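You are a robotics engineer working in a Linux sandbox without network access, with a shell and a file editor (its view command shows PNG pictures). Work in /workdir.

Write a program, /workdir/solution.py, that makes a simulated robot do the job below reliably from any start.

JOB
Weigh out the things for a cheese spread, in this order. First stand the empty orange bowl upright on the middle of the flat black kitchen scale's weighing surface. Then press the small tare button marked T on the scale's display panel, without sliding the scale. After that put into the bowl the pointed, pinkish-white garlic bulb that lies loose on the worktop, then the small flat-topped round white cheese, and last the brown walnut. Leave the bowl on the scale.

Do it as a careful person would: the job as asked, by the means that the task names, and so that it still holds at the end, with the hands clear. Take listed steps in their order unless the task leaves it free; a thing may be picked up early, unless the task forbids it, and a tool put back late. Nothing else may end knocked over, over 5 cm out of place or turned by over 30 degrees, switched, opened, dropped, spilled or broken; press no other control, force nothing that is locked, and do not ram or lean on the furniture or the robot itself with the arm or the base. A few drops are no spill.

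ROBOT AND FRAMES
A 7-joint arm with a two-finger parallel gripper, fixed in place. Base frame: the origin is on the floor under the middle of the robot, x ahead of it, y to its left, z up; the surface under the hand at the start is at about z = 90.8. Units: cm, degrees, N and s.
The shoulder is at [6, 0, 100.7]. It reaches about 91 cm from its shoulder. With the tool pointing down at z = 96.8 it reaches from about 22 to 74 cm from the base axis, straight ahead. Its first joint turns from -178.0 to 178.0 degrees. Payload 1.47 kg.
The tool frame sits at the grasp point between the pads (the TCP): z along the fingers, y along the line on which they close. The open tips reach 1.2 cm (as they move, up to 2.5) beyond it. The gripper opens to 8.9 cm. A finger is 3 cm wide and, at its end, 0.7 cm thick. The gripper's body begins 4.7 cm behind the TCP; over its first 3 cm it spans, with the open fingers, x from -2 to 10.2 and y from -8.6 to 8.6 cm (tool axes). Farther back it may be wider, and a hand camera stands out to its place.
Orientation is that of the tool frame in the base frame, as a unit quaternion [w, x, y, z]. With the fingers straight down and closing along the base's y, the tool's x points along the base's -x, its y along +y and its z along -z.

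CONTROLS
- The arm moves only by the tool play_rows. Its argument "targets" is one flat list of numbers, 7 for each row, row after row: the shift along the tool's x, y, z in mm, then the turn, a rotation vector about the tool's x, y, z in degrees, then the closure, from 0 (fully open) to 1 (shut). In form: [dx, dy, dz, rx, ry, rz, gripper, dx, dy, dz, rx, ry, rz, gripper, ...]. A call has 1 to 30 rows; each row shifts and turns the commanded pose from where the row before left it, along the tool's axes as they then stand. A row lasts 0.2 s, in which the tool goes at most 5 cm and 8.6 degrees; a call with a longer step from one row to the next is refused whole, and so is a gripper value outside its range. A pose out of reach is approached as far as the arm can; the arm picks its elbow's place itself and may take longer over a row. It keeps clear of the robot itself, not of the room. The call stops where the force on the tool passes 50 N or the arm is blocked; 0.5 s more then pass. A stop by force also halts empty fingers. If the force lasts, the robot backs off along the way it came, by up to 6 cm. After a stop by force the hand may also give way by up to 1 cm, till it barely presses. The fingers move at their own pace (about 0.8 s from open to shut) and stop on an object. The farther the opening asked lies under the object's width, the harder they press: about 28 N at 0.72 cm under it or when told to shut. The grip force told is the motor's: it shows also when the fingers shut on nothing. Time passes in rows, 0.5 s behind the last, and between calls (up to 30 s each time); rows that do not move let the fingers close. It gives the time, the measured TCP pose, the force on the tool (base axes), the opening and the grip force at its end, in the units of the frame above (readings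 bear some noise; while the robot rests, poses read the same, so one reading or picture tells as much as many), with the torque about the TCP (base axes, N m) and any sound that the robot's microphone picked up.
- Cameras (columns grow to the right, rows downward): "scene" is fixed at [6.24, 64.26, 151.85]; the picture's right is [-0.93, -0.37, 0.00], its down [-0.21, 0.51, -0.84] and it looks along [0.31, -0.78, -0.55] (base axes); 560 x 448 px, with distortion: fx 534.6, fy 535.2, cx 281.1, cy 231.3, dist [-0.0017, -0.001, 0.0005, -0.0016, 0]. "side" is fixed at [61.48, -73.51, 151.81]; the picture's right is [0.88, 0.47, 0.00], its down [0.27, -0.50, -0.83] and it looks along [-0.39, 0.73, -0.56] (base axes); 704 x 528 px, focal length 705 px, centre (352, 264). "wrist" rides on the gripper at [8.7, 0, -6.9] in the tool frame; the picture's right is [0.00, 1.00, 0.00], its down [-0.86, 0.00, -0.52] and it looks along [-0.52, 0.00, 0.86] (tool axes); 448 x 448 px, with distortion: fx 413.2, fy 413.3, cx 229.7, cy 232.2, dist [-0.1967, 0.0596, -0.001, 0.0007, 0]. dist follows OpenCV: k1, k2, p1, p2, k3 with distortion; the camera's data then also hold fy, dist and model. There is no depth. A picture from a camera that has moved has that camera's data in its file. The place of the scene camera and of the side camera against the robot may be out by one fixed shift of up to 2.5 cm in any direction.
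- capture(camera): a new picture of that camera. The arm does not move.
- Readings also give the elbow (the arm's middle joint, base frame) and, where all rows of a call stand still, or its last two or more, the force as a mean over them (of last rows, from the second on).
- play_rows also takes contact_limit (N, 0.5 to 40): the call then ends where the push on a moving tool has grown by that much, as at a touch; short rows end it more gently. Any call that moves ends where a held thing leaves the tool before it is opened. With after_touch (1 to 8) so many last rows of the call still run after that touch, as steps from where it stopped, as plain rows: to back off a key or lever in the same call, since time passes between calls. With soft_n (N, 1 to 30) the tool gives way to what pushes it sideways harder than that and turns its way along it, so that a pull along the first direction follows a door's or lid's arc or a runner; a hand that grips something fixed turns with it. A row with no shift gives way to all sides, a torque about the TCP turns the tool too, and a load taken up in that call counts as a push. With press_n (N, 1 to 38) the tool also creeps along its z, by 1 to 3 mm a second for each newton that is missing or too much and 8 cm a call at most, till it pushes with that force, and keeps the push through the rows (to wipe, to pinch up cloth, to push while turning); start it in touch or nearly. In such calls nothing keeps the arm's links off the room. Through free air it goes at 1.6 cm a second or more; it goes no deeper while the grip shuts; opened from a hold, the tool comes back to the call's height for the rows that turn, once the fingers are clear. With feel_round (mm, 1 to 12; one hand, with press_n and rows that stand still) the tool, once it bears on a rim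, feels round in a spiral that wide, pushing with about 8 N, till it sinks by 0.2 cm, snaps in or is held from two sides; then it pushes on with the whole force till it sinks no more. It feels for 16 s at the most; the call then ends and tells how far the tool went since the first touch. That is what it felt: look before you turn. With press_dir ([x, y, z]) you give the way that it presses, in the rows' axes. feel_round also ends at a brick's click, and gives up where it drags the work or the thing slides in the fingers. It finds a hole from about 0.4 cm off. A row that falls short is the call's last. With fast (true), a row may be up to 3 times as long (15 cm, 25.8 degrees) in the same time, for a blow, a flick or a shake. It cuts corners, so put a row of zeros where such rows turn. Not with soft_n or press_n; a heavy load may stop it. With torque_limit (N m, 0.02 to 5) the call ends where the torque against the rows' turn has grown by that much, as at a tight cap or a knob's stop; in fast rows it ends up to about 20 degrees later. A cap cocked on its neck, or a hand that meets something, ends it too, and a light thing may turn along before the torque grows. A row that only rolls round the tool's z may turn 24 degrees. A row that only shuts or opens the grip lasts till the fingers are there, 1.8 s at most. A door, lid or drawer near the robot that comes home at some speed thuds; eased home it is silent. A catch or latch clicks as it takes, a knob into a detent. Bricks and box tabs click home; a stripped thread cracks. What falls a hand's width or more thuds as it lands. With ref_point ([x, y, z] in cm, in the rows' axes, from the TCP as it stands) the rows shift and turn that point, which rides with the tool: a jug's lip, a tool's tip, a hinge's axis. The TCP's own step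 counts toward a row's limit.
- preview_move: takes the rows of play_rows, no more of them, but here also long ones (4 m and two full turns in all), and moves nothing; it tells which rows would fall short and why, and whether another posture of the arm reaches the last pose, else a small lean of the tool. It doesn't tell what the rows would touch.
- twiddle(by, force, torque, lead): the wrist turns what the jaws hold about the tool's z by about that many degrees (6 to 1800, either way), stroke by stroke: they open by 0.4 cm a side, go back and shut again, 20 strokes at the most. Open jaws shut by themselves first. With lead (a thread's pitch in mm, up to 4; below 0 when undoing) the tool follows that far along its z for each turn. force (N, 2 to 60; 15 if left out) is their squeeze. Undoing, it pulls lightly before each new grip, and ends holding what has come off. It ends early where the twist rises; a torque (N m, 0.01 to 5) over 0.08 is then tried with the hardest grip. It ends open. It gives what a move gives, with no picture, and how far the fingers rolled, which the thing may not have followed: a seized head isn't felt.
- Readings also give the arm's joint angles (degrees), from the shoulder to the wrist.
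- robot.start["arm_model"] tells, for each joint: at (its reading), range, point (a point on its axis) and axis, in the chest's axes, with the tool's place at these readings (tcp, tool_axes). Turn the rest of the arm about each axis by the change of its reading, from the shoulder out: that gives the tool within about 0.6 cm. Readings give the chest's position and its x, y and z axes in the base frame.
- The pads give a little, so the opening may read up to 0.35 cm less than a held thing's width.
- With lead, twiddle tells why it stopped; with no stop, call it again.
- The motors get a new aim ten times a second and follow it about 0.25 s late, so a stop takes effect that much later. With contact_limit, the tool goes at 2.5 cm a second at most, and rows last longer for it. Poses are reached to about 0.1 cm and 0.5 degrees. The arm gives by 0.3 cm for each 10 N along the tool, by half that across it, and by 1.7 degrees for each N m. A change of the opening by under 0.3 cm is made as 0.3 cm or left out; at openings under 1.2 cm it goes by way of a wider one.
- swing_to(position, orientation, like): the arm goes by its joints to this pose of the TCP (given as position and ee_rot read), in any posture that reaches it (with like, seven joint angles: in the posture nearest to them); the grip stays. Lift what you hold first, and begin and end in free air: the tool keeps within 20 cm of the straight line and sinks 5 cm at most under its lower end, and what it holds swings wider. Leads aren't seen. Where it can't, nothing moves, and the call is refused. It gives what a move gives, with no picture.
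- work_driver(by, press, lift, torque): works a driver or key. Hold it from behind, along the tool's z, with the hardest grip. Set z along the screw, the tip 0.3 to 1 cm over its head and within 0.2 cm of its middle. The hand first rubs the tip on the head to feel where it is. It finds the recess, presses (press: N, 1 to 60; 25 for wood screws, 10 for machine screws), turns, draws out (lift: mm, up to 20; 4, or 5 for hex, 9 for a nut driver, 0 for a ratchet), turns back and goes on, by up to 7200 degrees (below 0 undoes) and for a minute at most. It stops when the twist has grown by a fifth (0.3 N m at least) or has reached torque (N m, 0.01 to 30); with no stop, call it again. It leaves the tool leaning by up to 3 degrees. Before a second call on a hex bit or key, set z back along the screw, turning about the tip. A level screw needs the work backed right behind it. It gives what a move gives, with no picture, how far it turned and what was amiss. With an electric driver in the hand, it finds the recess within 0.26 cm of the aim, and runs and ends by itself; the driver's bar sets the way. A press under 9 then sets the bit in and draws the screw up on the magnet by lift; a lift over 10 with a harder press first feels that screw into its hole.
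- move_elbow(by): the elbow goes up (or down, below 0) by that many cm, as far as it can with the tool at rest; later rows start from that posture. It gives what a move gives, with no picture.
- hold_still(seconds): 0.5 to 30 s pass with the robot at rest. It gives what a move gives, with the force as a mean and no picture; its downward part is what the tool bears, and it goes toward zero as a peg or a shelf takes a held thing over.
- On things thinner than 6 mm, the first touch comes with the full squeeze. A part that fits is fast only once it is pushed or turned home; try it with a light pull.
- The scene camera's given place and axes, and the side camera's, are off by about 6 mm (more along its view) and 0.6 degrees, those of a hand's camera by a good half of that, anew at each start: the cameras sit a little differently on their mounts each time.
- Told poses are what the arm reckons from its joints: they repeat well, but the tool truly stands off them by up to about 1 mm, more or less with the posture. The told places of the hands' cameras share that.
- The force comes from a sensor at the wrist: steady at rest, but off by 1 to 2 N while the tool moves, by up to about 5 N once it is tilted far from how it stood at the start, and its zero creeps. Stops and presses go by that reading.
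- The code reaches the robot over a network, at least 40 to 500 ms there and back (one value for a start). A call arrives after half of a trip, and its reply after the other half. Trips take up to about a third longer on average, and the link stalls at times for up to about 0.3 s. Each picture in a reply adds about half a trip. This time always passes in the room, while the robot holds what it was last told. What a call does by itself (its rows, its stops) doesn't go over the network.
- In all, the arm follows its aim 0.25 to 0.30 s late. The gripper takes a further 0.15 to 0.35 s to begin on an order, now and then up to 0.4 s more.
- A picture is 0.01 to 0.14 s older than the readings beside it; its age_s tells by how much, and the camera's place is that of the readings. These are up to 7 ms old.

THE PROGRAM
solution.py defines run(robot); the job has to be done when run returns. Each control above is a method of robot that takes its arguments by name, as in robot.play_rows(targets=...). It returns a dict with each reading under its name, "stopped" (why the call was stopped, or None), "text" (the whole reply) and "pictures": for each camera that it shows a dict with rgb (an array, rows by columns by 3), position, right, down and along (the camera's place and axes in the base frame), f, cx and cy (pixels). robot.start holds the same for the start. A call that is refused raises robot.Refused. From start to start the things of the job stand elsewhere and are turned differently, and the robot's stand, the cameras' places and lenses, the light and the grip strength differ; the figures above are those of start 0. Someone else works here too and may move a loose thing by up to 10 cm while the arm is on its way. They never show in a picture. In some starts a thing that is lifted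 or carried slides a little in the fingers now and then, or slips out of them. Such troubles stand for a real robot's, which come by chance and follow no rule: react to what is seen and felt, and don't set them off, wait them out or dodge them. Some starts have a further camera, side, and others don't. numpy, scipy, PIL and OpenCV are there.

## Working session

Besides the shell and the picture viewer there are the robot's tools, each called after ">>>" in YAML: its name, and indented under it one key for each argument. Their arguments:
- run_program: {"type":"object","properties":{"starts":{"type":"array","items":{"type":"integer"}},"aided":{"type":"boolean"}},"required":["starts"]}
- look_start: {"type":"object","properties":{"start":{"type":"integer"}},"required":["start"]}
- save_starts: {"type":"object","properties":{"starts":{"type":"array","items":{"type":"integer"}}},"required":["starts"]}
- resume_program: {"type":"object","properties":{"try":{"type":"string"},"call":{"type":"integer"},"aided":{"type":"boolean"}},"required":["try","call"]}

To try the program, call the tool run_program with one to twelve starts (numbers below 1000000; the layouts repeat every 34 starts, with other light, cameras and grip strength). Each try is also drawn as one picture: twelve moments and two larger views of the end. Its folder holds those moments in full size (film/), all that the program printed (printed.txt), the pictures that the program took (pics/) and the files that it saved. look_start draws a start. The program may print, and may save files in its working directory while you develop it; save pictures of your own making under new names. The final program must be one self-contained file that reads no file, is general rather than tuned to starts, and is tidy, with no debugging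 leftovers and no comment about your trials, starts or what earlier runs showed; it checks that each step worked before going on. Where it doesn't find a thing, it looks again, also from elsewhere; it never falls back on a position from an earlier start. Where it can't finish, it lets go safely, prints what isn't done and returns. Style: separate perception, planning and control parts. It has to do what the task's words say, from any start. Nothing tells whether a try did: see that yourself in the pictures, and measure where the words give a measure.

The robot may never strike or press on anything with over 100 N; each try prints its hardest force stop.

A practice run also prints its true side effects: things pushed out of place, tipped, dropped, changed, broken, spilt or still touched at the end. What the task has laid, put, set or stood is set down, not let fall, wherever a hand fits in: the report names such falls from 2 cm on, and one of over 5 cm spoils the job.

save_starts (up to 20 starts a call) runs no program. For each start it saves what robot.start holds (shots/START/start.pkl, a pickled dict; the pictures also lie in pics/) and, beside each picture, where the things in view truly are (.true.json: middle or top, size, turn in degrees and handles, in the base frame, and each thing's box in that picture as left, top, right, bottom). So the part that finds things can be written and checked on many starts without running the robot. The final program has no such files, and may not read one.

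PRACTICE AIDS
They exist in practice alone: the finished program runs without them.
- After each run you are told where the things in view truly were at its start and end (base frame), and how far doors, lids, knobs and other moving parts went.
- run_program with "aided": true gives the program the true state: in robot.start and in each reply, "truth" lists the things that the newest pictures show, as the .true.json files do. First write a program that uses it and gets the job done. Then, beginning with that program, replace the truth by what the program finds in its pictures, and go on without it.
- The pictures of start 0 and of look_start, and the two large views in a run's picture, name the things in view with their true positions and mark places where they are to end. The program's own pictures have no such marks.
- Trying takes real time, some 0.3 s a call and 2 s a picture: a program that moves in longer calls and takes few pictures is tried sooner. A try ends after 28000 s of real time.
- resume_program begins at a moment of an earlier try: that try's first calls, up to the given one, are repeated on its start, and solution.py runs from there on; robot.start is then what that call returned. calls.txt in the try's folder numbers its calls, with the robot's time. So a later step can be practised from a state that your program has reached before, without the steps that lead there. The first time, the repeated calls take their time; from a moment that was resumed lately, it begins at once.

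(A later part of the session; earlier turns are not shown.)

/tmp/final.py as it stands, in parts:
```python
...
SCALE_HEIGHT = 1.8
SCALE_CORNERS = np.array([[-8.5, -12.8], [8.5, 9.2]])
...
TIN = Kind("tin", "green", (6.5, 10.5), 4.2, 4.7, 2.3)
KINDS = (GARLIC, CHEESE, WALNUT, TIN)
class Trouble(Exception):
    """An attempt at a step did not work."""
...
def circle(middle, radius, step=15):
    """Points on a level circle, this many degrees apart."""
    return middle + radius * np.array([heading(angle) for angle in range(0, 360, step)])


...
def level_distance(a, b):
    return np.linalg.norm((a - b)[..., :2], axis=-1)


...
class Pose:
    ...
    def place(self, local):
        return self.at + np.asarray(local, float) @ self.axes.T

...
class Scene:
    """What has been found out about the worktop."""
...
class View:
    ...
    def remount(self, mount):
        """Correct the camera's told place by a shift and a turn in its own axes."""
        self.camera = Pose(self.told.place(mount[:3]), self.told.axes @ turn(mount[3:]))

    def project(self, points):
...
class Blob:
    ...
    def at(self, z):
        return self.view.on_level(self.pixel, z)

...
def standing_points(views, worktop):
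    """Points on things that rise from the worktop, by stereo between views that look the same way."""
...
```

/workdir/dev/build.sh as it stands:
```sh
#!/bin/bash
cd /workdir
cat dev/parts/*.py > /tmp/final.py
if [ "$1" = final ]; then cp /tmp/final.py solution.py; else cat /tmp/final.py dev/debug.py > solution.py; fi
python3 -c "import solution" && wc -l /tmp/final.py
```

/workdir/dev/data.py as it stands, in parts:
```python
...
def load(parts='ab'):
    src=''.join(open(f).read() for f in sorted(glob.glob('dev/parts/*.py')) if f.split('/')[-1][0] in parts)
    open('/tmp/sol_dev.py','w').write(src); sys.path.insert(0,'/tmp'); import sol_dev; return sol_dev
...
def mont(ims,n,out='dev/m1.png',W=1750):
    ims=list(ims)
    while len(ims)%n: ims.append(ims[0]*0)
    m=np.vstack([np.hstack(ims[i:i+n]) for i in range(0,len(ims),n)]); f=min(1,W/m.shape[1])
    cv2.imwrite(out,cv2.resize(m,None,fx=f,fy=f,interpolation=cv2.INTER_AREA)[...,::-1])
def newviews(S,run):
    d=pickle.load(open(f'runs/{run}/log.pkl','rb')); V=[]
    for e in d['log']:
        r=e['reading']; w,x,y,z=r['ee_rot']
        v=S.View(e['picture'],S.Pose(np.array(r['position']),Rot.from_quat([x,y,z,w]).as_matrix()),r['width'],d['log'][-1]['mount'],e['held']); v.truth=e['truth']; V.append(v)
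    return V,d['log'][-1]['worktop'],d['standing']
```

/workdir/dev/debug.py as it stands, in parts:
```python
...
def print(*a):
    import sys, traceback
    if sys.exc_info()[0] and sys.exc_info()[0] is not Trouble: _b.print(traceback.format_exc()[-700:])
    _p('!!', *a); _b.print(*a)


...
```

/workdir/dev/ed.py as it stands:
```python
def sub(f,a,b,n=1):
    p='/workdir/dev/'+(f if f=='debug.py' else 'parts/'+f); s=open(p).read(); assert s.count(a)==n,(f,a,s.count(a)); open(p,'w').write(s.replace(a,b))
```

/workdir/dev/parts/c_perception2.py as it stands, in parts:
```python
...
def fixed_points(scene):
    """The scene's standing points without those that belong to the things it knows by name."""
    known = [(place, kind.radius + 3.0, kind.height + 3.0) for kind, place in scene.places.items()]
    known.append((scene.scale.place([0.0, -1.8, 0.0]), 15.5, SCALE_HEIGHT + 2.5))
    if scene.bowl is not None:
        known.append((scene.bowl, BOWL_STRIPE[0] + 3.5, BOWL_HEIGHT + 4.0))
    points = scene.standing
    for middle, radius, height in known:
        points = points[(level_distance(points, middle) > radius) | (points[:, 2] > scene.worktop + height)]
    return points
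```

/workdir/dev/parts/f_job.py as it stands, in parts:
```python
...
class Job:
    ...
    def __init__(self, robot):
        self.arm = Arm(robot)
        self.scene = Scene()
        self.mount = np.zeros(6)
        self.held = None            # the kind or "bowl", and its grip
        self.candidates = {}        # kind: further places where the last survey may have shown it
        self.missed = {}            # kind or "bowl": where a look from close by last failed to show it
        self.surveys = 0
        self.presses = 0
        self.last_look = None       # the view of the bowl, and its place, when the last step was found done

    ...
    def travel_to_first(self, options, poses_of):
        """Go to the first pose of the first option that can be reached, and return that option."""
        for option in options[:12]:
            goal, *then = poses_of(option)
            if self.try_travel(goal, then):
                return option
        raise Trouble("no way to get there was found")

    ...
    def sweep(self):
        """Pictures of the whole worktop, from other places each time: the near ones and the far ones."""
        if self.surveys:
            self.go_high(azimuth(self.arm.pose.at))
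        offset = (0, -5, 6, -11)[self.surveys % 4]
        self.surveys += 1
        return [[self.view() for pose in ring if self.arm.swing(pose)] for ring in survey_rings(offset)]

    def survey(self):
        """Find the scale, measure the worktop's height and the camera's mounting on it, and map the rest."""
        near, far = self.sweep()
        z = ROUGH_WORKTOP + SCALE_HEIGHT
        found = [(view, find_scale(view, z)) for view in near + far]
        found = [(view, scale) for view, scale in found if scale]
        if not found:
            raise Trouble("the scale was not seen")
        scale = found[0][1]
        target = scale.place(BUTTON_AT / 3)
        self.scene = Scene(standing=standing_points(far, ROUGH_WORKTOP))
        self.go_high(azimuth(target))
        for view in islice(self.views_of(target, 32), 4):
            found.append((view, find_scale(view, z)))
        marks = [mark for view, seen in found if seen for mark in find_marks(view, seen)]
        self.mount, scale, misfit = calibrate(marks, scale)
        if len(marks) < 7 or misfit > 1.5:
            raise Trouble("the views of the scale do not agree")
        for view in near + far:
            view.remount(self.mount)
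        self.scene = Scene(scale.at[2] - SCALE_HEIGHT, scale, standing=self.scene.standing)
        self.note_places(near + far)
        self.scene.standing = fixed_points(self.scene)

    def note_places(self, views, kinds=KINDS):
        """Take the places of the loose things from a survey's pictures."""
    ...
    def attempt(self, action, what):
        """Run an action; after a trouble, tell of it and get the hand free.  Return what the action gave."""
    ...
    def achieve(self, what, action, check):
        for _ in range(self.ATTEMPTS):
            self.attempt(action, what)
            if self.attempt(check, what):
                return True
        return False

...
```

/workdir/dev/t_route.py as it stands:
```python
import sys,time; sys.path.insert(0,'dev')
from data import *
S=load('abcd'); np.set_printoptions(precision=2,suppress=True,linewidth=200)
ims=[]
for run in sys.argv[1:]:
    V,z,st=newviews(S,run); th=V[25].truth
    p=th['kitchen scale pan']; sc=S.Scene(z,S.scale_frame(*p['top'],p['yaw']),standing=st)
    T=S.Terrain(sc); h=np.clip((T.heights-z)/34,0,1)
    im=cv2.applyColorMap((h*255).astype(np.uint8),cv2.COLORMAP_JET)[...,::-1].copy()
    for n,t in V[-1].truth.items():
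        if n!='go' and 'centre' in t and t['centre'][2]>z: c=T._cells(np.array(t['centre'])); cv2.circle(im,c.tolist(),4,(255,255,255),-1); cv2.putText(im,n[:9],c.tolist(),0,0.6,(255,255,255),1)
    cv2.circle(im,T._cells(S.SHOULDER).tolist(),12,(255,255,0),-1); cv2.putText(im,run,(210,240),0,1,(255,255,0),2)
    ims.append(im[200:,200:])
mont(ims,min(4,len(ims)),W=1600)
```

```bash
cd /workdir && python3 dev/t_route.py 030_start125 027_start23 && python3 - <<'EOF'
import sys; sys.path.insert(0,'dev')
from data import *
S=load('abcd'); np.set_printoptions(precision=1,suppress=True,linewidth=200)
V,z,st=newviews(S,'030_start125')
near=st[S.level_distance(st,np.array([28.1,58.2,0]))<15]; print(len(near),near.tolist())
ims=[]
for v in V[14:20]:
    im=v.rgb.copy()
    for p in v.project(near): cv2.circle(im,np.int32(p).tolist(),1,(0,255,0),-1)
    ims.append(im)
mont(ims,6,out='dev/m2.png',W=1800)
EOF
```

```text
76 [[21.0, 53.0, 96.0], [22.0, 51.0, 96.0], [22.0, 53.0, 96.0], [23.0, 50.0, 96.0], [23.0, 51.0, 96.0], [31.0, 65.0, 96.0], [31.0, 65.0, 97.0], [31.0, 66.0, 96.0], [32.0, 61.0, 96.0], [32.0, 62.0, 96.0], [32.0, 65.0, 96.0], [32.0, 65.0, 97.0], [32.0, 66.0, 96.0], [32.0, 66.0, 97.0], [32.0, 67.0, 96.0], [32.0, 67.0, 97.0], [32.0, 68.0, 96.0], [33.0, 60.0, 96.0], [33.0, 61.0, 96.0], [33.0, 62.0, 96.0], [33.0, 63.0, 96.0], [33.0, 65.0, 96.0], [33.0, 65.0, 97.0], [33.0, 66.0, 96.0], [33.0, 66.0, 97.0], [33.0, 67.0, 96.0], [33.0, 67.0, 97.0], [34.0, 61.0, 96.0], [34.0, 62.0, 96.0], [34.0, 63.0, 96.0], [34.0, 64.0, 96.0], [34.0, 64.0, 97.0], [34.0, 65.0, 96.0], [34.0, 65.0, 97.0], [34.0, 66.0, 96.0], [34.0, 66.0, 97.0], [34.0, 67.0, 96.0], [35.0, 62.0, 96.0], [35.0, 63.0, 96.0], [35.0, 63.0, 97.0], [35.0, 64.0, 96.0], [35.0, 64.0, 97.0], [35.0, 65.0, 96.0], [36.0, 62.0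, 96.0], [36.0, 63.0, 96.0], [36.0, 64.0, 96.0], [37.0, 60.0, 96.0], [37.0, 60.0, 97.0], [37.0, 61.0, 96.0], [37.0, 62.0, 96.0], [37.0, 63.0, 96.0], [38.0, 59.0, 96.0], [38.0, 59.0, 97.0], [38.0, 60.0, 96.0], [38.0, 60.0, 97.0], [38.0, 61.0, 96.0], [38.0, 62.0, 96.0], [38.0, 63.0, 96.0], [39.0, 59.0, 96.0], [39.0, 59.0, 97.0], [39.0, 60.0, 96.0], [39.0, 60.0, 97.0], [39.0, 61.0, 96.0], [39.0, 62.0, 96.0], [39.0, 62.0, 97.0], [40.0, 60.0, 96.0], [41.0, 55.0, 96.0], [41.0, 64.0, 94.0], [41.0, 65.0, 94.0], [42.0, 60.0, 94.0], [42.0, 60.0, 95.0], [42.0, 61.0, 95.0], [42.0, 62.0, 94.0], [42.0, 62.0, 95.0], [42.0, 63.0, 94.0], [42.0, 63.0, 95.0]]
```

View /workdir/dev/m2.png

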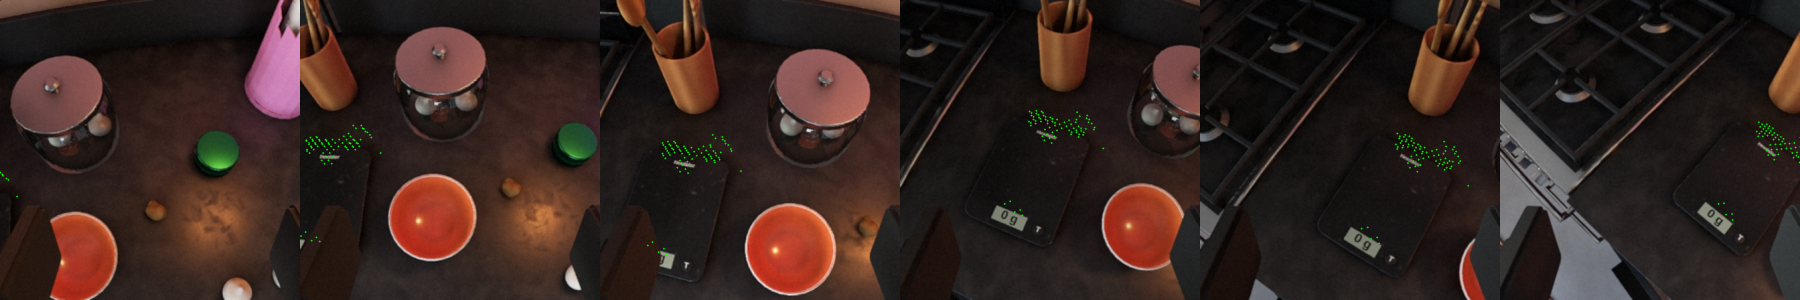

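```bash
cd /workdir && cat > dev/t_bias.py <<'EOF'
import sys,time; sys.path.insert(0,'dev')
from data import *
from multiprocessing import Pool
S=load('abcd'); np.set_printoptions(precision=2,suppress=True,linewidth=200); cv2.setNumThreads(1)
def one(run):
    V,z,st=newviews(S,run); mount=pickle.load(open(f'runs/{run}/log.pkl','rb'))['log'][-1]['mount']
    th=V[24].truth; p=np.array(th['kitchen scale pan']['top']); far=V[6:21]; out=[]
    for m in (np.zeros(6),mount):
        for v in far: v.remount(m)
        P=S.standing_points(far,z-5)
        a=P[S.level_distance(P,p)<12]; out.append((len(P),round(float(np.median(a[:,2])-p[2]),1) if len(a) else None,round(float(a[:,2].max()-p[2]),1) if len(a) else None))
    return f'{run} {mount} raw {out[0]} calibrated {out[1]}'
runs=['030_start125']+[f.split('/')[1] for f in sorted(glob.glob('runs/016_*/log.pkl')+glob.glob('runs/027_*/log.pkl'))]
with Pool(4) as P: print('\n'.join(P.map(one,runs)))
EOF
python3 dev/t_bias.py
```

```text
030_start125 [-0.36  0.02  0.91 -0.24 -0.32  0.17] raw (14883, 0.7, 3.7) calibrated (14335, -0.3, 1.7)
016_start16 [ 0.16  0.11 -0.2  -0.06 -0.04 -0.09] raw (13600, -0.8, 0.2) calibrated (14401, -0.8, 1.2)
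016_start17 [-0.51  0.16 -0.32  0.12  0.33  0.25] raw (18103, -0.9, 1.1) calibrated (16194, 0.1, 2.1)
016_start18 [ 0.    0.21 -1.51  0.11 -0.01 -0.51] raw (15352, -2.5, 3.5) calibrated (15041, -0.5, 2.5)
016_start20 [-0.07  0.29  0.26  0.24 -0.4  -0.08] raw (15520, -0.1, 1.9) calibrated (15930, -0.1, 1.9)
016_start21 [ 0.28  0.28 -0.82  0.07  0.44  0.09] raw (14308, -0.9, 0.1) calibrated (14822, 0.1, 1.1)
016_start22 [-0.08  0.18  0.03 -0.14 -0.24  0.  ] raw (15957, -0.9, 1.1) calibrated (15046, -0.9, 1.1)
016_start23 [-0.12  0.2   0.24  0.15 -0.03  0.14] raw (15023, -0.3, 1.7) calibrated (15859, -0.3, 1.7)
016_start24 [ 0.21 -0.04 -0.18  0.12 -0.09 -0.05] raw (16019, -0.7, 1.3) calibrated (16778, 0.3, 1.3)
016_start25 [-0.27 -0.15 -0.26 -0.27 -0.33 -0.14] raw (14704, -0.8, 2.2) calibrated (15225, 0.2, 1.2)
016_start26 [ 0.09  0.28 -0.43 -0.18 -0.54  0.1 ] raw (16968, -1.5, 0.5) calibrated (13970, -0.5, 0.5)
016_start27 [-0.16  0.02 -0.4   0.01  0.24  0.04] raw (14119, -0.3, 1.7) calibrated (14415, -0.3, 1.7)
016_start28 [-0.03  0.13 -0.21 -0.15 -0.02  0.07] raw (13389, -0.2, 2.8) calibrated (14078, -0.2, 3.8)
027_start1 [-0.32  0.08  0.29  0.12 -0.24 -0.13] raw (15740, 0.2, 1.2) calibrated (15024, 0.2, 1.2)
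027_start14 [-0.01  0.14  0.29 -0.2  -0.15  0.5 ] raw (16426, -0.3, 1.7) calibrated (15633, -0.3, 0.7)
027_start23 [-0.12  0.21  0.24  0.16 -0.04  0.15] raw (14838, -0.3, 2.7) calibrated (16359, -0.3, 1.7)
027_start34 [ 0.02  0.22 -0.4   0.11  0.13 -0.44] raw (14421, -0.6, 1.4) calibrated (14677, -0.6, 1.4)
027_start5 [ 0.45 -0.04 -0.11 -0.17 -0.27 -0.43] raw (17673, 0.0, 5.0) calibrated (16907, 0.0, 5.0)
027_start67 [ 0.04 -0.26 -0.24 -0.25  0.2   0.35] raw (16967, -0.2, 0.8) calibrated (17546, -0.2, 0.8)
```

```bash
cd /workdir && python3 - <<'EOF'
import sys; sys.path.insert(0,'dev')
from ed import sub
sub('c_perception2.py','''    known.append((scene.scale.place([0.0, -1.8, 0.0]), 15.5, SCALE_HEIGHT + 2.5))
''','''    scale_middle = scene.scale.place([*SCALE_CORNERS.mean(0), 0.0])
    known += [(scale_middle, 15.5, SCALE_HEIGHT + 2.5), (scale_middle, 13.0, SCALE_HEIGHT + 8.0)]
''')
sub('f_job.py','''        self.scene = Scene(scale.at[2] - SCALE_HEIGHT, scale, standing=self.scene.standing)
        self.note_places(near + far)
        self.scene.standing = fixed_points(self.scene)

    def note_places(self, views, kinds=KINDS):''','''        self.scene = Scene(scale.at[2] - SCALE_HEIGHT, scale)
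        self.map_worktop(near, far, KINDS)

    def map_worktop(self, near, far, kinds):
        """Take what stands on the worktop from a survey's pictures, and the places of these kinds."""
        self.scene.standing = standing_points(far, self.scene.worktop)
        self.note_places(near + far, kinds)
        self.scene.standing = fixed_points(self.scene)
        self.blocked = False

    def note_places(self, views, kinds):''')
sub('f_job.py','''        raise Trouble("no way to get there was found")''','''        self.blocked = True
        raise Trouble("no way to get there was found")''')
sub('f_job.py','''        self.surveys = 0
''','''        self.blocked = False        # whether the map left no way to a goal, and so has to be made anew
        self.surveys = 0
''')
sub('f_job.py','''        for _ in range(self.ATTEMPTS):
            self.attempt(action, what)''','''        for _ in range(self.ATTEMPTS):
            if self.blocked:
                self.attempt(lambda: self.map_worktop(*self.sweep(), (TIN,)), "map the worktop")
            self.attempt(action, what)''')
EOF
dev/build.sh final; cp solution.py /tmp/cur.py; sed -n 84,100p runs/029_start126/calls.txt | tr '\n' ';'
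cat > solution.py <<'EOF'
def run(robot):
    def show(r):
        c = robot.capture(camera="wrist")
        b = [t for t in c.get("truth") or [] if "button" in t["name"]]
        print(r["position"], r["force"], r["wrist_torque"], b and {k: v for k, v in b[0].items() if k != "name"})
    print(robot.start["ee_rot"]); show(robot.start)
    for i in range(4):
        show(robot.play_rows(targets=[0, 0, 1.2, 0, 0, 0, 1] + [0, 0, 0, 0, 0, 0, 1] * 2))
EOF
```

```text
1538 /tmp/final.py
84 105.4 s preview_move;85 108.1 s play_rows;86 110.0 s play_rows;87 110.0 s capture;88 112.4 s play_rows;89 112.7 s preview_move;90 114.5 s play_rows;91 116.8 s play_rows;92 121.4 s play_rows;93 123.0 s play_rows;94 123.3 s preview_move;95 125.1 s play_rows;96 127.2 s play_rows;97 127.3 s capture;98 127.8 s preview_move;99 132.1 s play_rows;100 132.2 s capture;
```

```bash
cd /workdir && cat solution.py | head -60 && cat dev/build.sh && wc -l dev/parts/*.py
```

```text
def run(robot):
    def show(r):
        c = robot.capture(camera="wrist")
        b = [t for t in c.get("truth") or [] if "button" in t["name"]]
        print(r["position"], r["force"], r["wrist_torque"], b and {k: v for k, v in b[0].items() if k != "name"})
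    print(robot.start["ee_rot"]); show(robot.start)
    for i in range(4):
        show(robot.play_rows(targets=[0, 0, 1.2, 0, 0, 0, 1] + [0, 0, 0, 0, 0, 0, 1] * 2))
#!/bin/bash
cd /workdir
cat dev/parts/*.py > /tmp/final.py
if [ "$1" = final ]; then cp /tmp/final.py solution.py; else cat /tmp/final.py dev/debug.py > solution.py; fi
python3 -c "import solution" && wc -l /tmp/final.py
  156 dev/parts/a_base.py
  154 dev/parts/b_perception.py
  364 dev/parts/c_perception2.py
  318 dev/parts/d_planning.py
  118 dev/parts/e_control.py
  428 dev/parts/f_job.py
 1538 total
```

```bash
cd /workdir && cat dev/parts/f_job.py
```

```text
# =============================================================================
# The job
# =============================================================================

class Job:
    ATTEMPTS = 6
    CENTRED = 0.7           # how near the middle of the scale the bowl has to be stood
    SHIFTED = 1.5           # how far off it may get later before it is stood there anew

    def __init__(self, robot):
        self.arm = Arm(robot)
        self.scene = Scene()
        self.mount = np.zeros(6)
        self.held = None            # the kind or "bowl", and its grip
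        self.candidates = {}        # kind: further places where the last survey may have shown it
        self.missed = {}            # kind or "bowl": where a look from close by last failed to show it
        self.blocked = False        # whether the map left no way to a goal, and so has to be made anew
        self.surveys = 0
        self.presses = 0
        self.last_look = None       # the view of the bowl, and its place, when the last step was found done

    # ---- Getting about --------------------------------------------------------

    def view(self):
        return View(self.arm.picture(), self.arm.pose, self.arm.width, self.mount, self.held and self.held[1].points)

    def hand_and_load(self):
        return np.vstack([hand_points(self.arm.width), self.held[1].points if self.held else no_points()])

    def try_travel(self, goal, then=()):
        """Go to a pose over everything, if a route leads there and the poses that come next are in reach."""
        paths = routes(Terrain(self.scene), self.arm.pose, goal, self.hand_and_load(), self.held and self.held[0])
        for path in islice(paths, 3):
            if self.arm.can_follow(path + list(then)):
                self.arm.follow(path, 2.5 if self.held else 4.0)
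                self.check_hold()
                return True
        return False

    def travel_to_first(self, options, poses_of):
        """Go to the first pose of the first option that can be reached, and return that option."""
        for option in options[:12]:
            goal, *then = poses_of(option)
            if self.try_travel(goal, then):
                return option
        self.blocked = True
        raise Trouble("no way to get there was found")

    def lift(self, height):
        self.arm.follow([self.arm.pose.shifted(height * UP)], 1.0)
        self.check_hold()

    def check_hold(self):
        if self.held and not self.arm.gripping:
            raise Trouble("it slipped from the fingers")

    def go_high(self, direction):
        """Take the hand high over the worktop, with the arm in its plain posture."""
        self.try_travel(ring_pose(azimuth(self.arm.pose.at), 42, 22, 36))
        if self.arm.pose.at[2] > self.scene.worktop + 30:
            self.arm.swing(ring_pose(direction, 42, 22, 36))

    # ---- Looking --------------------------------------------------------------

    def views_of(self, target, distance, tilt=None):
        """Pictures of a place from one side after another."""
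        for pose in look_poses(Terrain(self.scene), target, distance, tilt):
            if self.try_travel(pose):
                if self.arm.opening < FULL_OPENING:
                    self.arm.set_opening(FULL_OPENING)
                yield self.view()

    def sweep(self):
        """Pictures of the whole worktop, from other places each time: the near ones and the far ones."""
        if self.surveys:
            self.go_high(azimuth(self.arm.pose.at))
        offset = (0, -5, 6, -11)[self.surveys % 4]
        self.surveys += 1
        return [[self.view() for pose in ring if self.arm.swing(pose)] for ring in survey_rings(offset)]

    def survey(self):
        """Find the scale, measure the worktop's height and the camera's mounting on it, and map the rest."""
        near, far = self.sweep()
        z = ROUGH_WORKTOP + SCALE_HEIGHT
        found = [(view, find_scale(view, z)) for view in near + far]
        found = [(view, scale) for view, scale in found if scale]
        if not found:
            raise Trouble("the scale was not seen")
        scale = found[0][1]
        target = scale.place(BUTTON_AT / 3)
        self.scene = Scene(standing=standing_points(far, ROUGH_WORKTOP))
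        self.go_high(azimuth(target))
        for view in islice(self.views_of(target, 32), 4):
            found.append((view, find_scale(view, z)))
        marks = [mark for view, seen in found if seen for mark in find_marks(view, seen)]
        self.mount, scale, misfit = calibrate(marks, scale)
        if len(marks) < 7 or misfit > 1.5:
            raise Trouble("the views of the scale do not agree")
        for view in near + far:
            view.remount(self.mount)
        self.scene = Scene(scale.at[2] - SCALE_HEIGHT, scale)
        self.map_worktop(near, far, KINDS)

    def map_worktop(self, near, far, kinds):
        """Take what stands on the worktop from a survey's pictures, and the places of these kinds."""
        self.scene.standing = standing_points(far, self.scene.worktop)
        self.note_places(near + far, kinds)
        self.scene.standing = fixed_points(self.scene)
        self.blocked = False

    def note_places(self, views, kinds):
        """Take the places of the loose things from a survey's pictures."""
        bowls = [foot for foot in (find_bowl(view, self.scene.worktop) for view in views) if foot is not None]
        if bowls:
            self.scene.bowl = np.median(bowls, axis=0)
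        for kind in kinds:
            self.candidates[kind] = [place for place in rank_places(views, kind, self.scene.worktop)
                                     if lies_loose(self.scene, place)]
            self.next_candidate(kind)

    def next_candidate(self, kind):
        self.scene.places.pop(kind, None)
        if self.candidates[kind]:
            self.scene.places[kind] = self.candidates[kind].pop(0)

    def look_at_scale(self):
        """Find the scale anew, and the bowl if it is in the picture; return the picture and the bowl seen in it."""
        scene = self.scene
        for view in self.views_of(scene.scale.place([1.0, -4.0, 2.0]), 33, 28):
            scale = find_scale(view, scene.scale.at[2])
            if scale:
                scene.scale = scale
                return view, self.see_bowl(view)
        for view in sum(self.sweep(), []):
            scene.scale = find_scale(view, scene.scale.at[2]) or scene.scale
        raise Trouble("the scale is not where it was")

    def see_bowl(self, view):
        """Note and return the place of the upright bowl, if this view shows it."""
        foot = find_bowl(view, self.scene.worktop)
        if foot is None or abs(foot[2] - self.scene.base_under(foot)) > 1.0:
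            return None
        foot = fit_bowl(view, np.r_[foot[:2], self.scene.base_under(foot)])
        if foot is not None:
            self.scene.bowl = foot
        return foot

    def locate_bowl(self):
        """The bowl's frame, whether it stands upright or leans on something."""
        scene = self.scene
        for _ in range(2):
            views = []
            for view in () if scene.bowl is None else self.views_of(scene.bowl + 4 * UP, 34):
                if self.see_bowl(view) is not None:
                    return Pose(scene.bowl, UPRIGHT)
                views.append(view)
            bowl = find_leaning_bowl(views, scene.worktop)
            if bowl:
                scene.bowl = bowl.at
                return bowl
            self.note_places(sum(self.sweep(), []), ())
        raise Trouble("the bowl was not found with its opening up")

    def nearest_sighting(self, view, kind, place):
        """The blob of this kind that is nearest to a place, not farther than a thing may have been moved."""
        z = self.scene.base_under(place) + kind.middle
        blobs = [blob for blob in sightings(view, kind, z - kind.middle)
                 if level_distance(blob.at(z), place) < 14 and lies_loose(self.scene, blob.at(z))]
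        return min(blobs, key=lambda blob: level_distance(blob.at(z), place), default=None)

    def confirm(self, kind):
        """Look at a thing from above until two views agree on its place; return the steeper one's blob."""
        scene, blobs = self.scene, []
        for view in self.views_of(scene.places[kind], 30):
            blob = self.nearest_sighting(view, kind, scene.places[kind])
            if blob:
                z = scene.base_under(blob.at(scene.worktop + kind.middle)) + kind.middle
                for other in blobs:
                    middle, miss = triangulate([other, blob], z)
                    if miss < 0.5 and -1.2 < middle[2] - z < 2.0:
                        scene.places[kind] = np.r_[middle[:2], z]
                        return min((other, blob), key=lambda one: one.view.rays(one.pixel)[2])
                blobs.insert(0, blob)
        return None

    def locate(self, kind):
        for sweeps_left in (2, 1, 0):
            while kind in self.scene.places:
                blob = self.confirm(kind)
                if blob:
                    return blob
                self.next_candidate(kind)
            if sweeps_left:
                self.note_places(sum(self.sweep(), []), (kind,))
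        raise Trouble("it was not found on the worktop")

    def expect(self, thing, place, seen):
        """Break off if a look from close by misses a thing, unless it has been found there again since a like miss."""
        if not seen and (thing not in self.missed or level_distance(self.missed[thing], place) > 0.5):
            self.missed[thing] = place
            raise Trouble(f"the {getattr(thing, 'name', thing)} does not seem to be where it was")

    # ---- Taking and letting go ------------------------------------------------

    def reach_in(self, grip):
        if self.arm.feel_toward(grip.pose, 0.3, 3.0, expected=0.5) > 0.6:
            raise Trouble("the fingers met something on the way in")

    def take_bowl(self, bowl):
        """Pinch the bowl's wall and lift it; return the width of the pinch."""
        scene, arm = self.scene, self.arm
        grips = rim_grips(Terrain(scene, ("bowl",)), bowl)
        grip = self.travel_to_first(grips, lambda grip: (grip.hover.backed(6.0), grip.pose))
        arm.set_opening(grip.opening)
        for back in (6.0, 0.0):
            arm.follow([grip.hover.backed(back)], 2.0)
            foot = fit_bowl(self.view(), scene.bowl, bowl.axes)
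            self.expect("bowl", scene.bowl, foot is not None)
            if foot is not None:
                grip, scene.bowl = grip.shifted(foot - scene.bowl), foot
        arm.follow([grip.hover], 1.0)
        self.reach_in(grip)
        arm.set_opening(1.8)
        arm.set_opening(0.0)
        if not arm.gripping or arm.width > 1.4:
            arm.set_opening(grip.opening)
            raise Trouble("the rim is not between the fingers")
        self.held, scene.bowl, pinched = ("bowl", grip), None, arm.width
        self.lift(2.5)
        return pinched

    def take(self, kind):
        """Grip a small thing gently and lift it."""
        scene, arm = self.scene, self.arm
        blob = self.locate(kind)
        without = (kind, "scale") if scene.over_scale(scene.places[kind]) else (kind,)
        grips = thing_grips(Terrain(scene, without), kind, scene.places[kind], blob)
        grip = self.travel_to_first(grips, lambda grip: (grip.hover.shifted(4 * UP), grip.pose))
        arm.raise_elbow()
        self.expect(kind, scene.places[kind], still_lies_at(self.view(), kind, scene.places[kind]))
        arm.follow([grip.hover], 1.5)
        arm.set_opening(grip.opening)
        self.expect(kind, scene.places[kind], still_lies_at(self.view(), kind, scene.places[kind]))
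        self.reach_in(grip)
        if not arm.close_gently(grip.width + 0.5, max(kind.least_width, grip.width - 1.5), kind.squeeze):
            arm.set_opening(grip.opening)
            raise Trouble("the fingers closed on nothing")
        self.held = kind, grip
        del scene.places[kind]
        self.lift(2.5)

    def set_down(self, pose, beyond, force):
        """Lower the held thing to a pose, or a little beyond, until it is borne; tell how far above that it ended."""
        if self.arm.feel_toward(pose.shifted(1.2 * UP), 0.3, force + 1.0) < 0.4:
            self.arm.feel_toward(pose.shifted(-beyond * UP), 0.08, force, expected=beyond + 0.8)
        self.check_hold()
        return self.arm.pose.at[2] - pose.at[2]

    def let_go(self):
        """Open the fingers just enough, and draw them back."""
        (thing, grip), self.held = self.held, None
        if thing == "bowl":
            self.arm.set_opening(grip.opening)
            self.arm.follow([self.arm.pose.backed(RIM_CLEAR)], 1.0)
        else:
            self.arm.set_opening(self.arm.width + RELEASE)
            self.arm.follow([self.arm.pose.shifted(1.2 * UP)], 0.3)
            self.arm.set_opening(self.arm.opening + 0.6)
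            self.lift(5.0)

    def note_release(self):
        """Expect the held thing to be found below the hand."""
        thing, grip = self.held
        below = self.arm.pose.place(grip.middle)
        below[2] = self.scene.base_under(below)
        if thing == "bowl":
            self.scene.bowl = below
        else:
            self.scene.places[thing] = below + thing.middle * UP

    def recover(self):
        """Put back whatever is still held, and get the hand clear."""
        self.arm.settle()
        if self.held and self.arm.gripping:
            try:
                taken = self.held[1].pose
                self.try_travel(taken.shifted(3 * UP))
                self.set_down(self.arm.pose.shifted((taken.at[2] - self.arm.pose.at[2]) * UP), 1.0, 2.0)
            except Trouble as trouble:
                print(f"Trying to put it back: {trouble}.")
        if self.held:
            self.note_release()
            self.let_go()
        elif self.arm.pose.at[2] < self.scene.worktop + 15:
            self.arm.set_opening(max(self.arm.opening, self.arm.width + 1.0))
            self.lift(6.0)

    # ---- The steps, and their checks ------------------------------------------

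    def stand_bowl(self):
        bowl = self.locate_bowl()
        pinched = self.take_bowl(bowl)
        scene, arm, grip = self.scene, self.arm, self.held[1]
        settings = bowl_settings(Terrain(scene), bowl, grip, scene.scale.at)
        setting = self.travel_to_first(settings, lambda pose: (pose.shifted(2.6 * UP), pose))
        sliding = arm.width < 0.65 * pinched        # the wall thins toward the rim; if so, lose no time
        if not sliding and not any(self.sees_mark(setting, name) for name in ("brand", "display")):
            raise Trouble("the scale is not where it was")
        self.travel_to_first([setting], lambda pose: (pose.shifted(2.6 * UP),))
        self.set_down(setting, 1.0, 2.0)
        self.note_release()
        self.let_go()

    def sees_mark(self, setting, name):
        """Whether, with the bowl in the hand, a mark of the scale is found at its place."""
        scale = self.scene.scale
        pose = mark_pose(setting, scale, name, np.sign(self.held[1].middle[1]))
        if Terrain(self.scene).rise(pose.place(self.hand_and_load()), 2.4) > 0 or not self.try_travel(pose):
            return False
        view = self.view()
        pixel = find_mark(view, scale, name)
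        expected = scale.place(MARKS[name][0])
        return pixel is not None and level_distance(view.on_level(pixel, expected[2]), expected) < 0.7

    def is_centred(self, within):
        _, foot = self.look_at_scale()
        return foot is not None and level_distance(foot, self.scene.scale.at) < within

    def keep_centred(self):
        """Stand the bowl anew if it was last seen off the middle of the scale."""
        if self.scene.bowl is None or level_distance(self.scene.bowl, self.scene.scale.at) > self.SHIFTED:
            self.stand_bowl()
            self.note_contents(*self.look_at_scale())

    def note_contents(self, view, foot):
        if foot is None:
            raise Trouble("the bowl was not seen on the scale")
        self.last_look = view, foot
        self.scene.contents = pale_contents(view, foot)

    def press_tare(self):
        self.keep_centred()
        force = min(8.0 * 1.7 ** self.presses, 35.0)
        self.arm.set_opening(0.0)
        presses = button_presses(Terrain(self.scene, ("scale",)), self.scene.scale)
        press = self.travel_to_first(presses, lambda pose: (pose.shifted(3 * UP), pose))
        self.arm.feel_toward(press.shifted(0.8 * UP), 0.3, 3.0)
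        self.presses += 1
        depth = BUTTON_TRAVEL + 0.5 + 0.03 * force      # the arm gives as it presses
        self.arm.feel_toward(press.shifted(-depth * UP), 0.08, force, expected=depth + 0.4)
        self.lift(4.0)

    def is_tared(self):
        view, foot = self.look_at_scale()
        self.note_contents(view, foot)
        return self.presses > 0 and self.scene.over_scale(foot) and display_shows_zero(view, self.scene.scale)

    def add(self, kind):
        self.keep_centred()
        self.take(kind)
        scene, arm, grip = self.scene, self.arm, self.held[1]
        places = bowl_places(Terrain(scene), scene.bowl, kind, grip, arm.width + RELEASE)

        def over_bowl(pose):
            lowest = pose.place(grip.points)[:, 2].min()
            return pose.shifted((scene.bowl[2] + BOWL_HEIGHT + LOW_HEADROOM - lowest) * UP)

        pose = self.travel_to_first(places, lambda pose: (over_bowl(pose), pose))
        self.expect("bowl", scene.bowl, bowl_may_stand_at(self.view(), scene.bowl))
        above = self.set_down(pose, 1.5, 1.2)
        if above > 3.0:
            raise Trouble("something is in the way over the bowl")
        if above < -0.3:        # the fingers may be against the wall: give them room to open
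            self.lift(0.3)
        self.note_release()
        self.let_go()

    def is_in_bowl(self, kind):
        view, foot = self.look_at_scale()
        if foot is None or changed_area(*self.last_look, view, foot) < kind.radius ** 2:
            return False
        self.note_contents(view, foot)
        released = self.scene.places.pop(kind, foot) - foot
        if kind is CHEESE:      # it leans on the garlic, with its edge raised
            self.scene.contents[level_distance(self.scene.contents, released) < 4.0, 2] += 1.6
        return True

    # ---- Running them ---------------------------------------------------------

    def attempt(self, action, what):
        """Run an action; after a trouble, tell of it and get the hand free.  Return what the action gave."""
        try:
            return action()
        except Exception as trouble:        # whatever it is, the hand must not stay as it is
            print(f"Trying to {what}: {trouble}.")
        try:
            self.recover()
        except Exception as trouble:
            print(f"Trying to get clear: {trouble}.")
        return None

    def achieve(self, what, action, check):
        for _ in range(self.ATTEMPTS):
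            if self.blocked:
                self.attempt(lambda: self.map_worktop(*self.sweep(), (TIN,)), "map the worktop")
            self.attempt(action, what)
            if self.attempt(check, what):
                return True
        return False

    def run(self):
        steps = [("find the scale", self.survey, lambda: self.scene.scale is not None),
                 ("stand the bowl on the middle of the scale", self.stand_bowl, partial(self.is_centred, self.CENTRED)),
                 ("press the tare button", self.press_tare, self.is_tared),
                 *((f"put the {kind.name} into the bowl", partial(self.add, kind), partial(self.is_in_bowl, kind))
                   for kind in (GARLIC, CHEESE, WALNUT)),
                 ("leave the bowl on the scale", self.keep_centred, partial(self.is_centred, self.SHIFTED))]
        for number, step in enumerate(steps):
            if not self.achieve(*step):
                print("Not done: " + "; ".join(what for what, _, _ in steps[number:]) + ".")
                return
        print("Done: the bowl stands on the tared scale with the garlic, the cheese and the walnut in it.")


def run(robot):
    Job(robot).run()
```

>>> resume_program:
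  try: "029_start126"
  call: 92
  aided: true

```text
start 126: the program ran to its end; ended at 127 s after 9 calls; force stops 0; side effects: scale tare is still touched; picture: runs/031_start126/film.png
truly, at the start (base frame, cm): cereal bowl middle [46.2, 22.4, 94.4], turned 8.0 degrees; kitchen scale pan top [27.8, 48.9, 92.7], turned -47.0 degrees; kitchen scale tare button middle [23.9, 37.8, 92.8], slid to -0.0 (shut 0.0, open 0.2); garlic middle [71.2, 9.0, 93.2], turned -116.0 degrees; goat cheese middle [58.1, -0.8, 92.4], turned -103.0 degrees; walnut middle [58.1, 28.6, 92.1], turned 50.0 degrees
truly, at the end (base frame, cm): cereal bowl middle [27.8, 48.8, 96.2], turned 55.0 degrees; kitchen scale pan top [27.8, 48.9, 92.7], turned -47.0 degrees; kitchen scale tare button middle [23.9, 37.8, 92.6], slid to 0.2 (shut 0.0, open 0.2); garlic middle [71.2, 9.0, 93.2], turned -116.0 degrees; goat cheese middle [58.1, -0.8, 92.4], turned -103.0 degrees; walnut middle [58.1, 28.6, 92.1], turned 50.0 degrees; kitchen scale middle [26.5, 47.7, 91.8], turned -47.0 degrees; garlic middle [54.7, 59.5, 93.5], turned 69.0 degrees; garlic jar middle [57.3, 57.1, 97.9], turned -137.0 degrees; garlic jar lid middle [57.3, 57.1, 106.5], turned -137.0 degrees; garlic middle [61.4, 54.4, 93.2], turned -60.0 degrees; garlic middle [61.1, 58.7, 93.3], turned 3.0 degrees; wooden spoon middle [39.8, 77.7, 107.3], turned -138.0 degrees
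truly, parts that move: kitchen scale tare button slides from 0 (shut) to 2 (open) mm: -0 at the start, -0 to 2 on the way, 2 at the end
[0.001, 0.794, 0.608, -0.001]
[23.91, 37.83, 95.29] [-0.1, -0.9, 2.9] [0.01, 0.02, -0.01] {'centre': [23.9, 37.8, 92.7], 'handles': [[23.9, 37.8, 92.9]], 'moves': 'slides', 'axis': [0.0, 0.0, -1.0], 'now': 0.1, 'shut_open': [0.0, 0.2]}
[23.95, 37.83, 95.22] [-0.1, -1.5, 4.3] [0.04, 0.06, 0.0] {'centre': [23.9, 37.8, 92.7], 'handles': [[23.9, 37.8, 92.8]], 'moves': 'slides', 'axis': [0.0, 0.0, -1.0], 'now': 0.16, 'shut_open': [0.0, 0.2]}
[23.95, 37.83, 95.18] [-0.7, -2.0, 5.8] [-0.01, 0.05, -0.01] {'centre': [23.9, 37.8, 92.6], 'handles': [[23.9, 37.8, 92.8]], 'moves': 'slides', 'axis': [0.0, 0.0, -1.0], 'now': 0.2, 'shut_open': [0.0, 0.2]}
[23.95, 37.83, 95.17] [-1.0, -3.2, 8.2] [-0.04, 0.1, -0.01] {'centre': [23.9, 37.8, 92.6], 'handles': [[23.9, 37.8, 92.8]], 'moves': 'slides', 'axis': [0.0, 0.0, -1.0], 'now': 0.2, 'shut_open': [0.0, 0.2]}
[23.95, 37.83, 95.17] [-1.8, -4.1, 9.9] [-0.05, 0.06, 0.0] {'centre': [23.9, 37.8, 92.6], 'handles': [[23.9, 37.8, 92.8]], 'moves': 'slides', 'axis': [0.0, 0.0, -1.0], 'now': 0.2, 'shut_open': [0.0, 0.2]}
```

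```bash
cd /workdir && cat dev/parts/e_control.py && sed -n 85,97p runs/029_start126/calls.txt | cut -c1-400
```

```text
# =============================================================================
# Control
# =============================================================================

class Arm:
    """The robot's controls in terms of poses and openings."""
    MOST_ROWS = 30

    def __init__(self, robot):
        self.robot = robot
        self.reading = robot.start
        self.opening = FULL_OPENING         # as last asked for

    @property
    def pose(self):
        w, x, y, z = self.reading["ee_rot"]
        return Pose(np.array(self.reading["position"], float), Rotation.from_quat([x, y, z, w]).as_matrix())

    @property
    def width(self):
        return float(self.reading["width"])

    @property
    def gripping(self):
        return self.reading["grasp_force"] > 1.2 and self.width > 0.1

    def picture(self):
        return self.robot.capture(camera="wrist")["pictures"]["wrist"]

    def _rows(self, poses):
        closure = float(np.clip(1 - self.opening / FULL_OPENING, 0, 1))
        return [[*(10 * last.local(pose.at)).tolist(),
                 *Rotation.from_matrix(last.axes.T @ pose.axes).as_rotvec(degrees=True).tolist(), closure]
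                for last, pose in zip([self.pose] + poses, poses)]

    def _paced(self, path, step):
        """Poses along a path, a row apart, for rows that go this far at the most."""
        path = [self.pose] + path
        lengths = [max(np.linalg.norm(b.at - a.at) / step, a.angle_to(b) / 7.5, 1e-6) for a, b in zip(path, path[1:])]
        marks = np.r_[0, np.cumsum(lengths)]
        times = np.linspace(0, marks[-1], 1 + int(np.ceil(marks[-1])))[1:]
        places = np.array([np.interp(times, marks, column) for column in np.array([pose.at for pose in path]).T]).T
        turns = Slerp(marks, Rotation.from_matrix([pose.axes for pose in path]))(times).as_matrix()
        return [Pose(at, axes) for at, axes in zip(places, turns)]

    def can_follow(self, path):
        picks = np.unique(np.linspace(0, len(path) - 1, self.MOST_ROWS).round().astype(int))
        try:
            reply = self.robot.preview_move(targets=sum(self._rows([path[i] for i in picks]), []))
        except self.robot.Refused:
            return False
        return "every row is in reach" in reply["text"]

    def play(self, path, step, **guard):
        """Move along a path; tell why the move was stopped, if it was."""
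        rows = self._rows(self._paced(path, step))
        for first in range(0, len(rows), self.MOST_ROWS):
            self.reading = self.robot.play_rows(targets=sum(rows[first:first + self.MOST_ROWS], []), **guard)
            if self.reading["stopped"]:
                break
        return self.reading["stopped"]

    def follow(self, path, step):
        """Move along a path through free air to its end."""
        stopped = self.play(path, step)
        if not stopped and 0.35 < np.linalg.norm(self.pose.at - path[-1].at) < 1.5:
            stopped = self.play(path[-1:], step)
        if stopped or np.linalg.norm(self.pose.at - path[-1].at) > 1.5:
            raise Trouble(f"a move did not reach its end ({stopped or 'out of reach'})")

    def feel_toward(self, goal, step, force, expected=0.0):
        """Move toward a pose until a touch, and tell how far short of it that was.

        A stop earlier than the expected distance is believed only if it comes again at the same place.
        """
        short = np.inf
        for _ in range(6):
            touched, before = self.play([goal], step, contact_limit=force), short
            short = float(np.linalg.norm(self.pose.at - goal.at))
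            if not touched or short < expected or before - short < 0.25:
                break
        return short

    def set_opening(self, opening):
        """Bring the fingers to an opening; a change too small to be made exactly goes by way of a wider one."""
        if 0.02 < abs(opening - self.opening) < 0.32 and opening < FULL_OPENING - 0.7:
            self.set_opening(max(opening, self.opening) + 0.35)
        self.opening = float(np.clip(opening, 0, FULL_OPENING))
        self.reading = self.robot.play_rows(targets=2 * self._rows([self.pose])[0])

    def close_gently(self, widest, narrowest, squeeze):
        """Close in small steps until the fingers meet something, then squeeze it by this much; tell if they hold."""
        for opening in np.arange(min(widest, self.opening - 0.35), narrowest, -min(squeeze + 0.02, 0.33)):
            self.set_opening(opening)
            if self.gripping:
                break
        for _ in range(3):
            if self.gripping and self.width - self.opening < 0.75 * squeeze:
                self.set_opening(self.width - squeeze)
        return self.gripping

    def settle(self):
        self.reading = self.robot.hold_still(seconds=0.5)

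    def raise_elbow(self):
        self.reading = self.robot.move_elbow(by=15)

    def swing(self, pose):
        """Go to a pose high over the worktop in the arm's plain posture; tell if that could be done."""
        x, y, z, w = Rotation.from_matrix(pose.axes).as_quat().tolist()
        try:
            self.reading = self.robot.swing_to(position=pose.at.tolist(), orientation=[w, x, y, z],
                                               like=[azimuth(pose.at), -10, 0, 80, 0, 80, 0])
        except self.robot.Refused:
            return False
        return True
85 108.1 s play_rows
86 110.0 s play_rows
87 110.0 s capture
88 112.4 s play_rows
89 112.7 s preview_move
90 114.5 s play_rows
91 116.8 s play_rows
92 121.4 s play_rows
93 123.0 s play_rows
94 123.3 s preview_move
95 125.1 s play_rows
96 127.2 s play_rows
97 127.3 s capture
```

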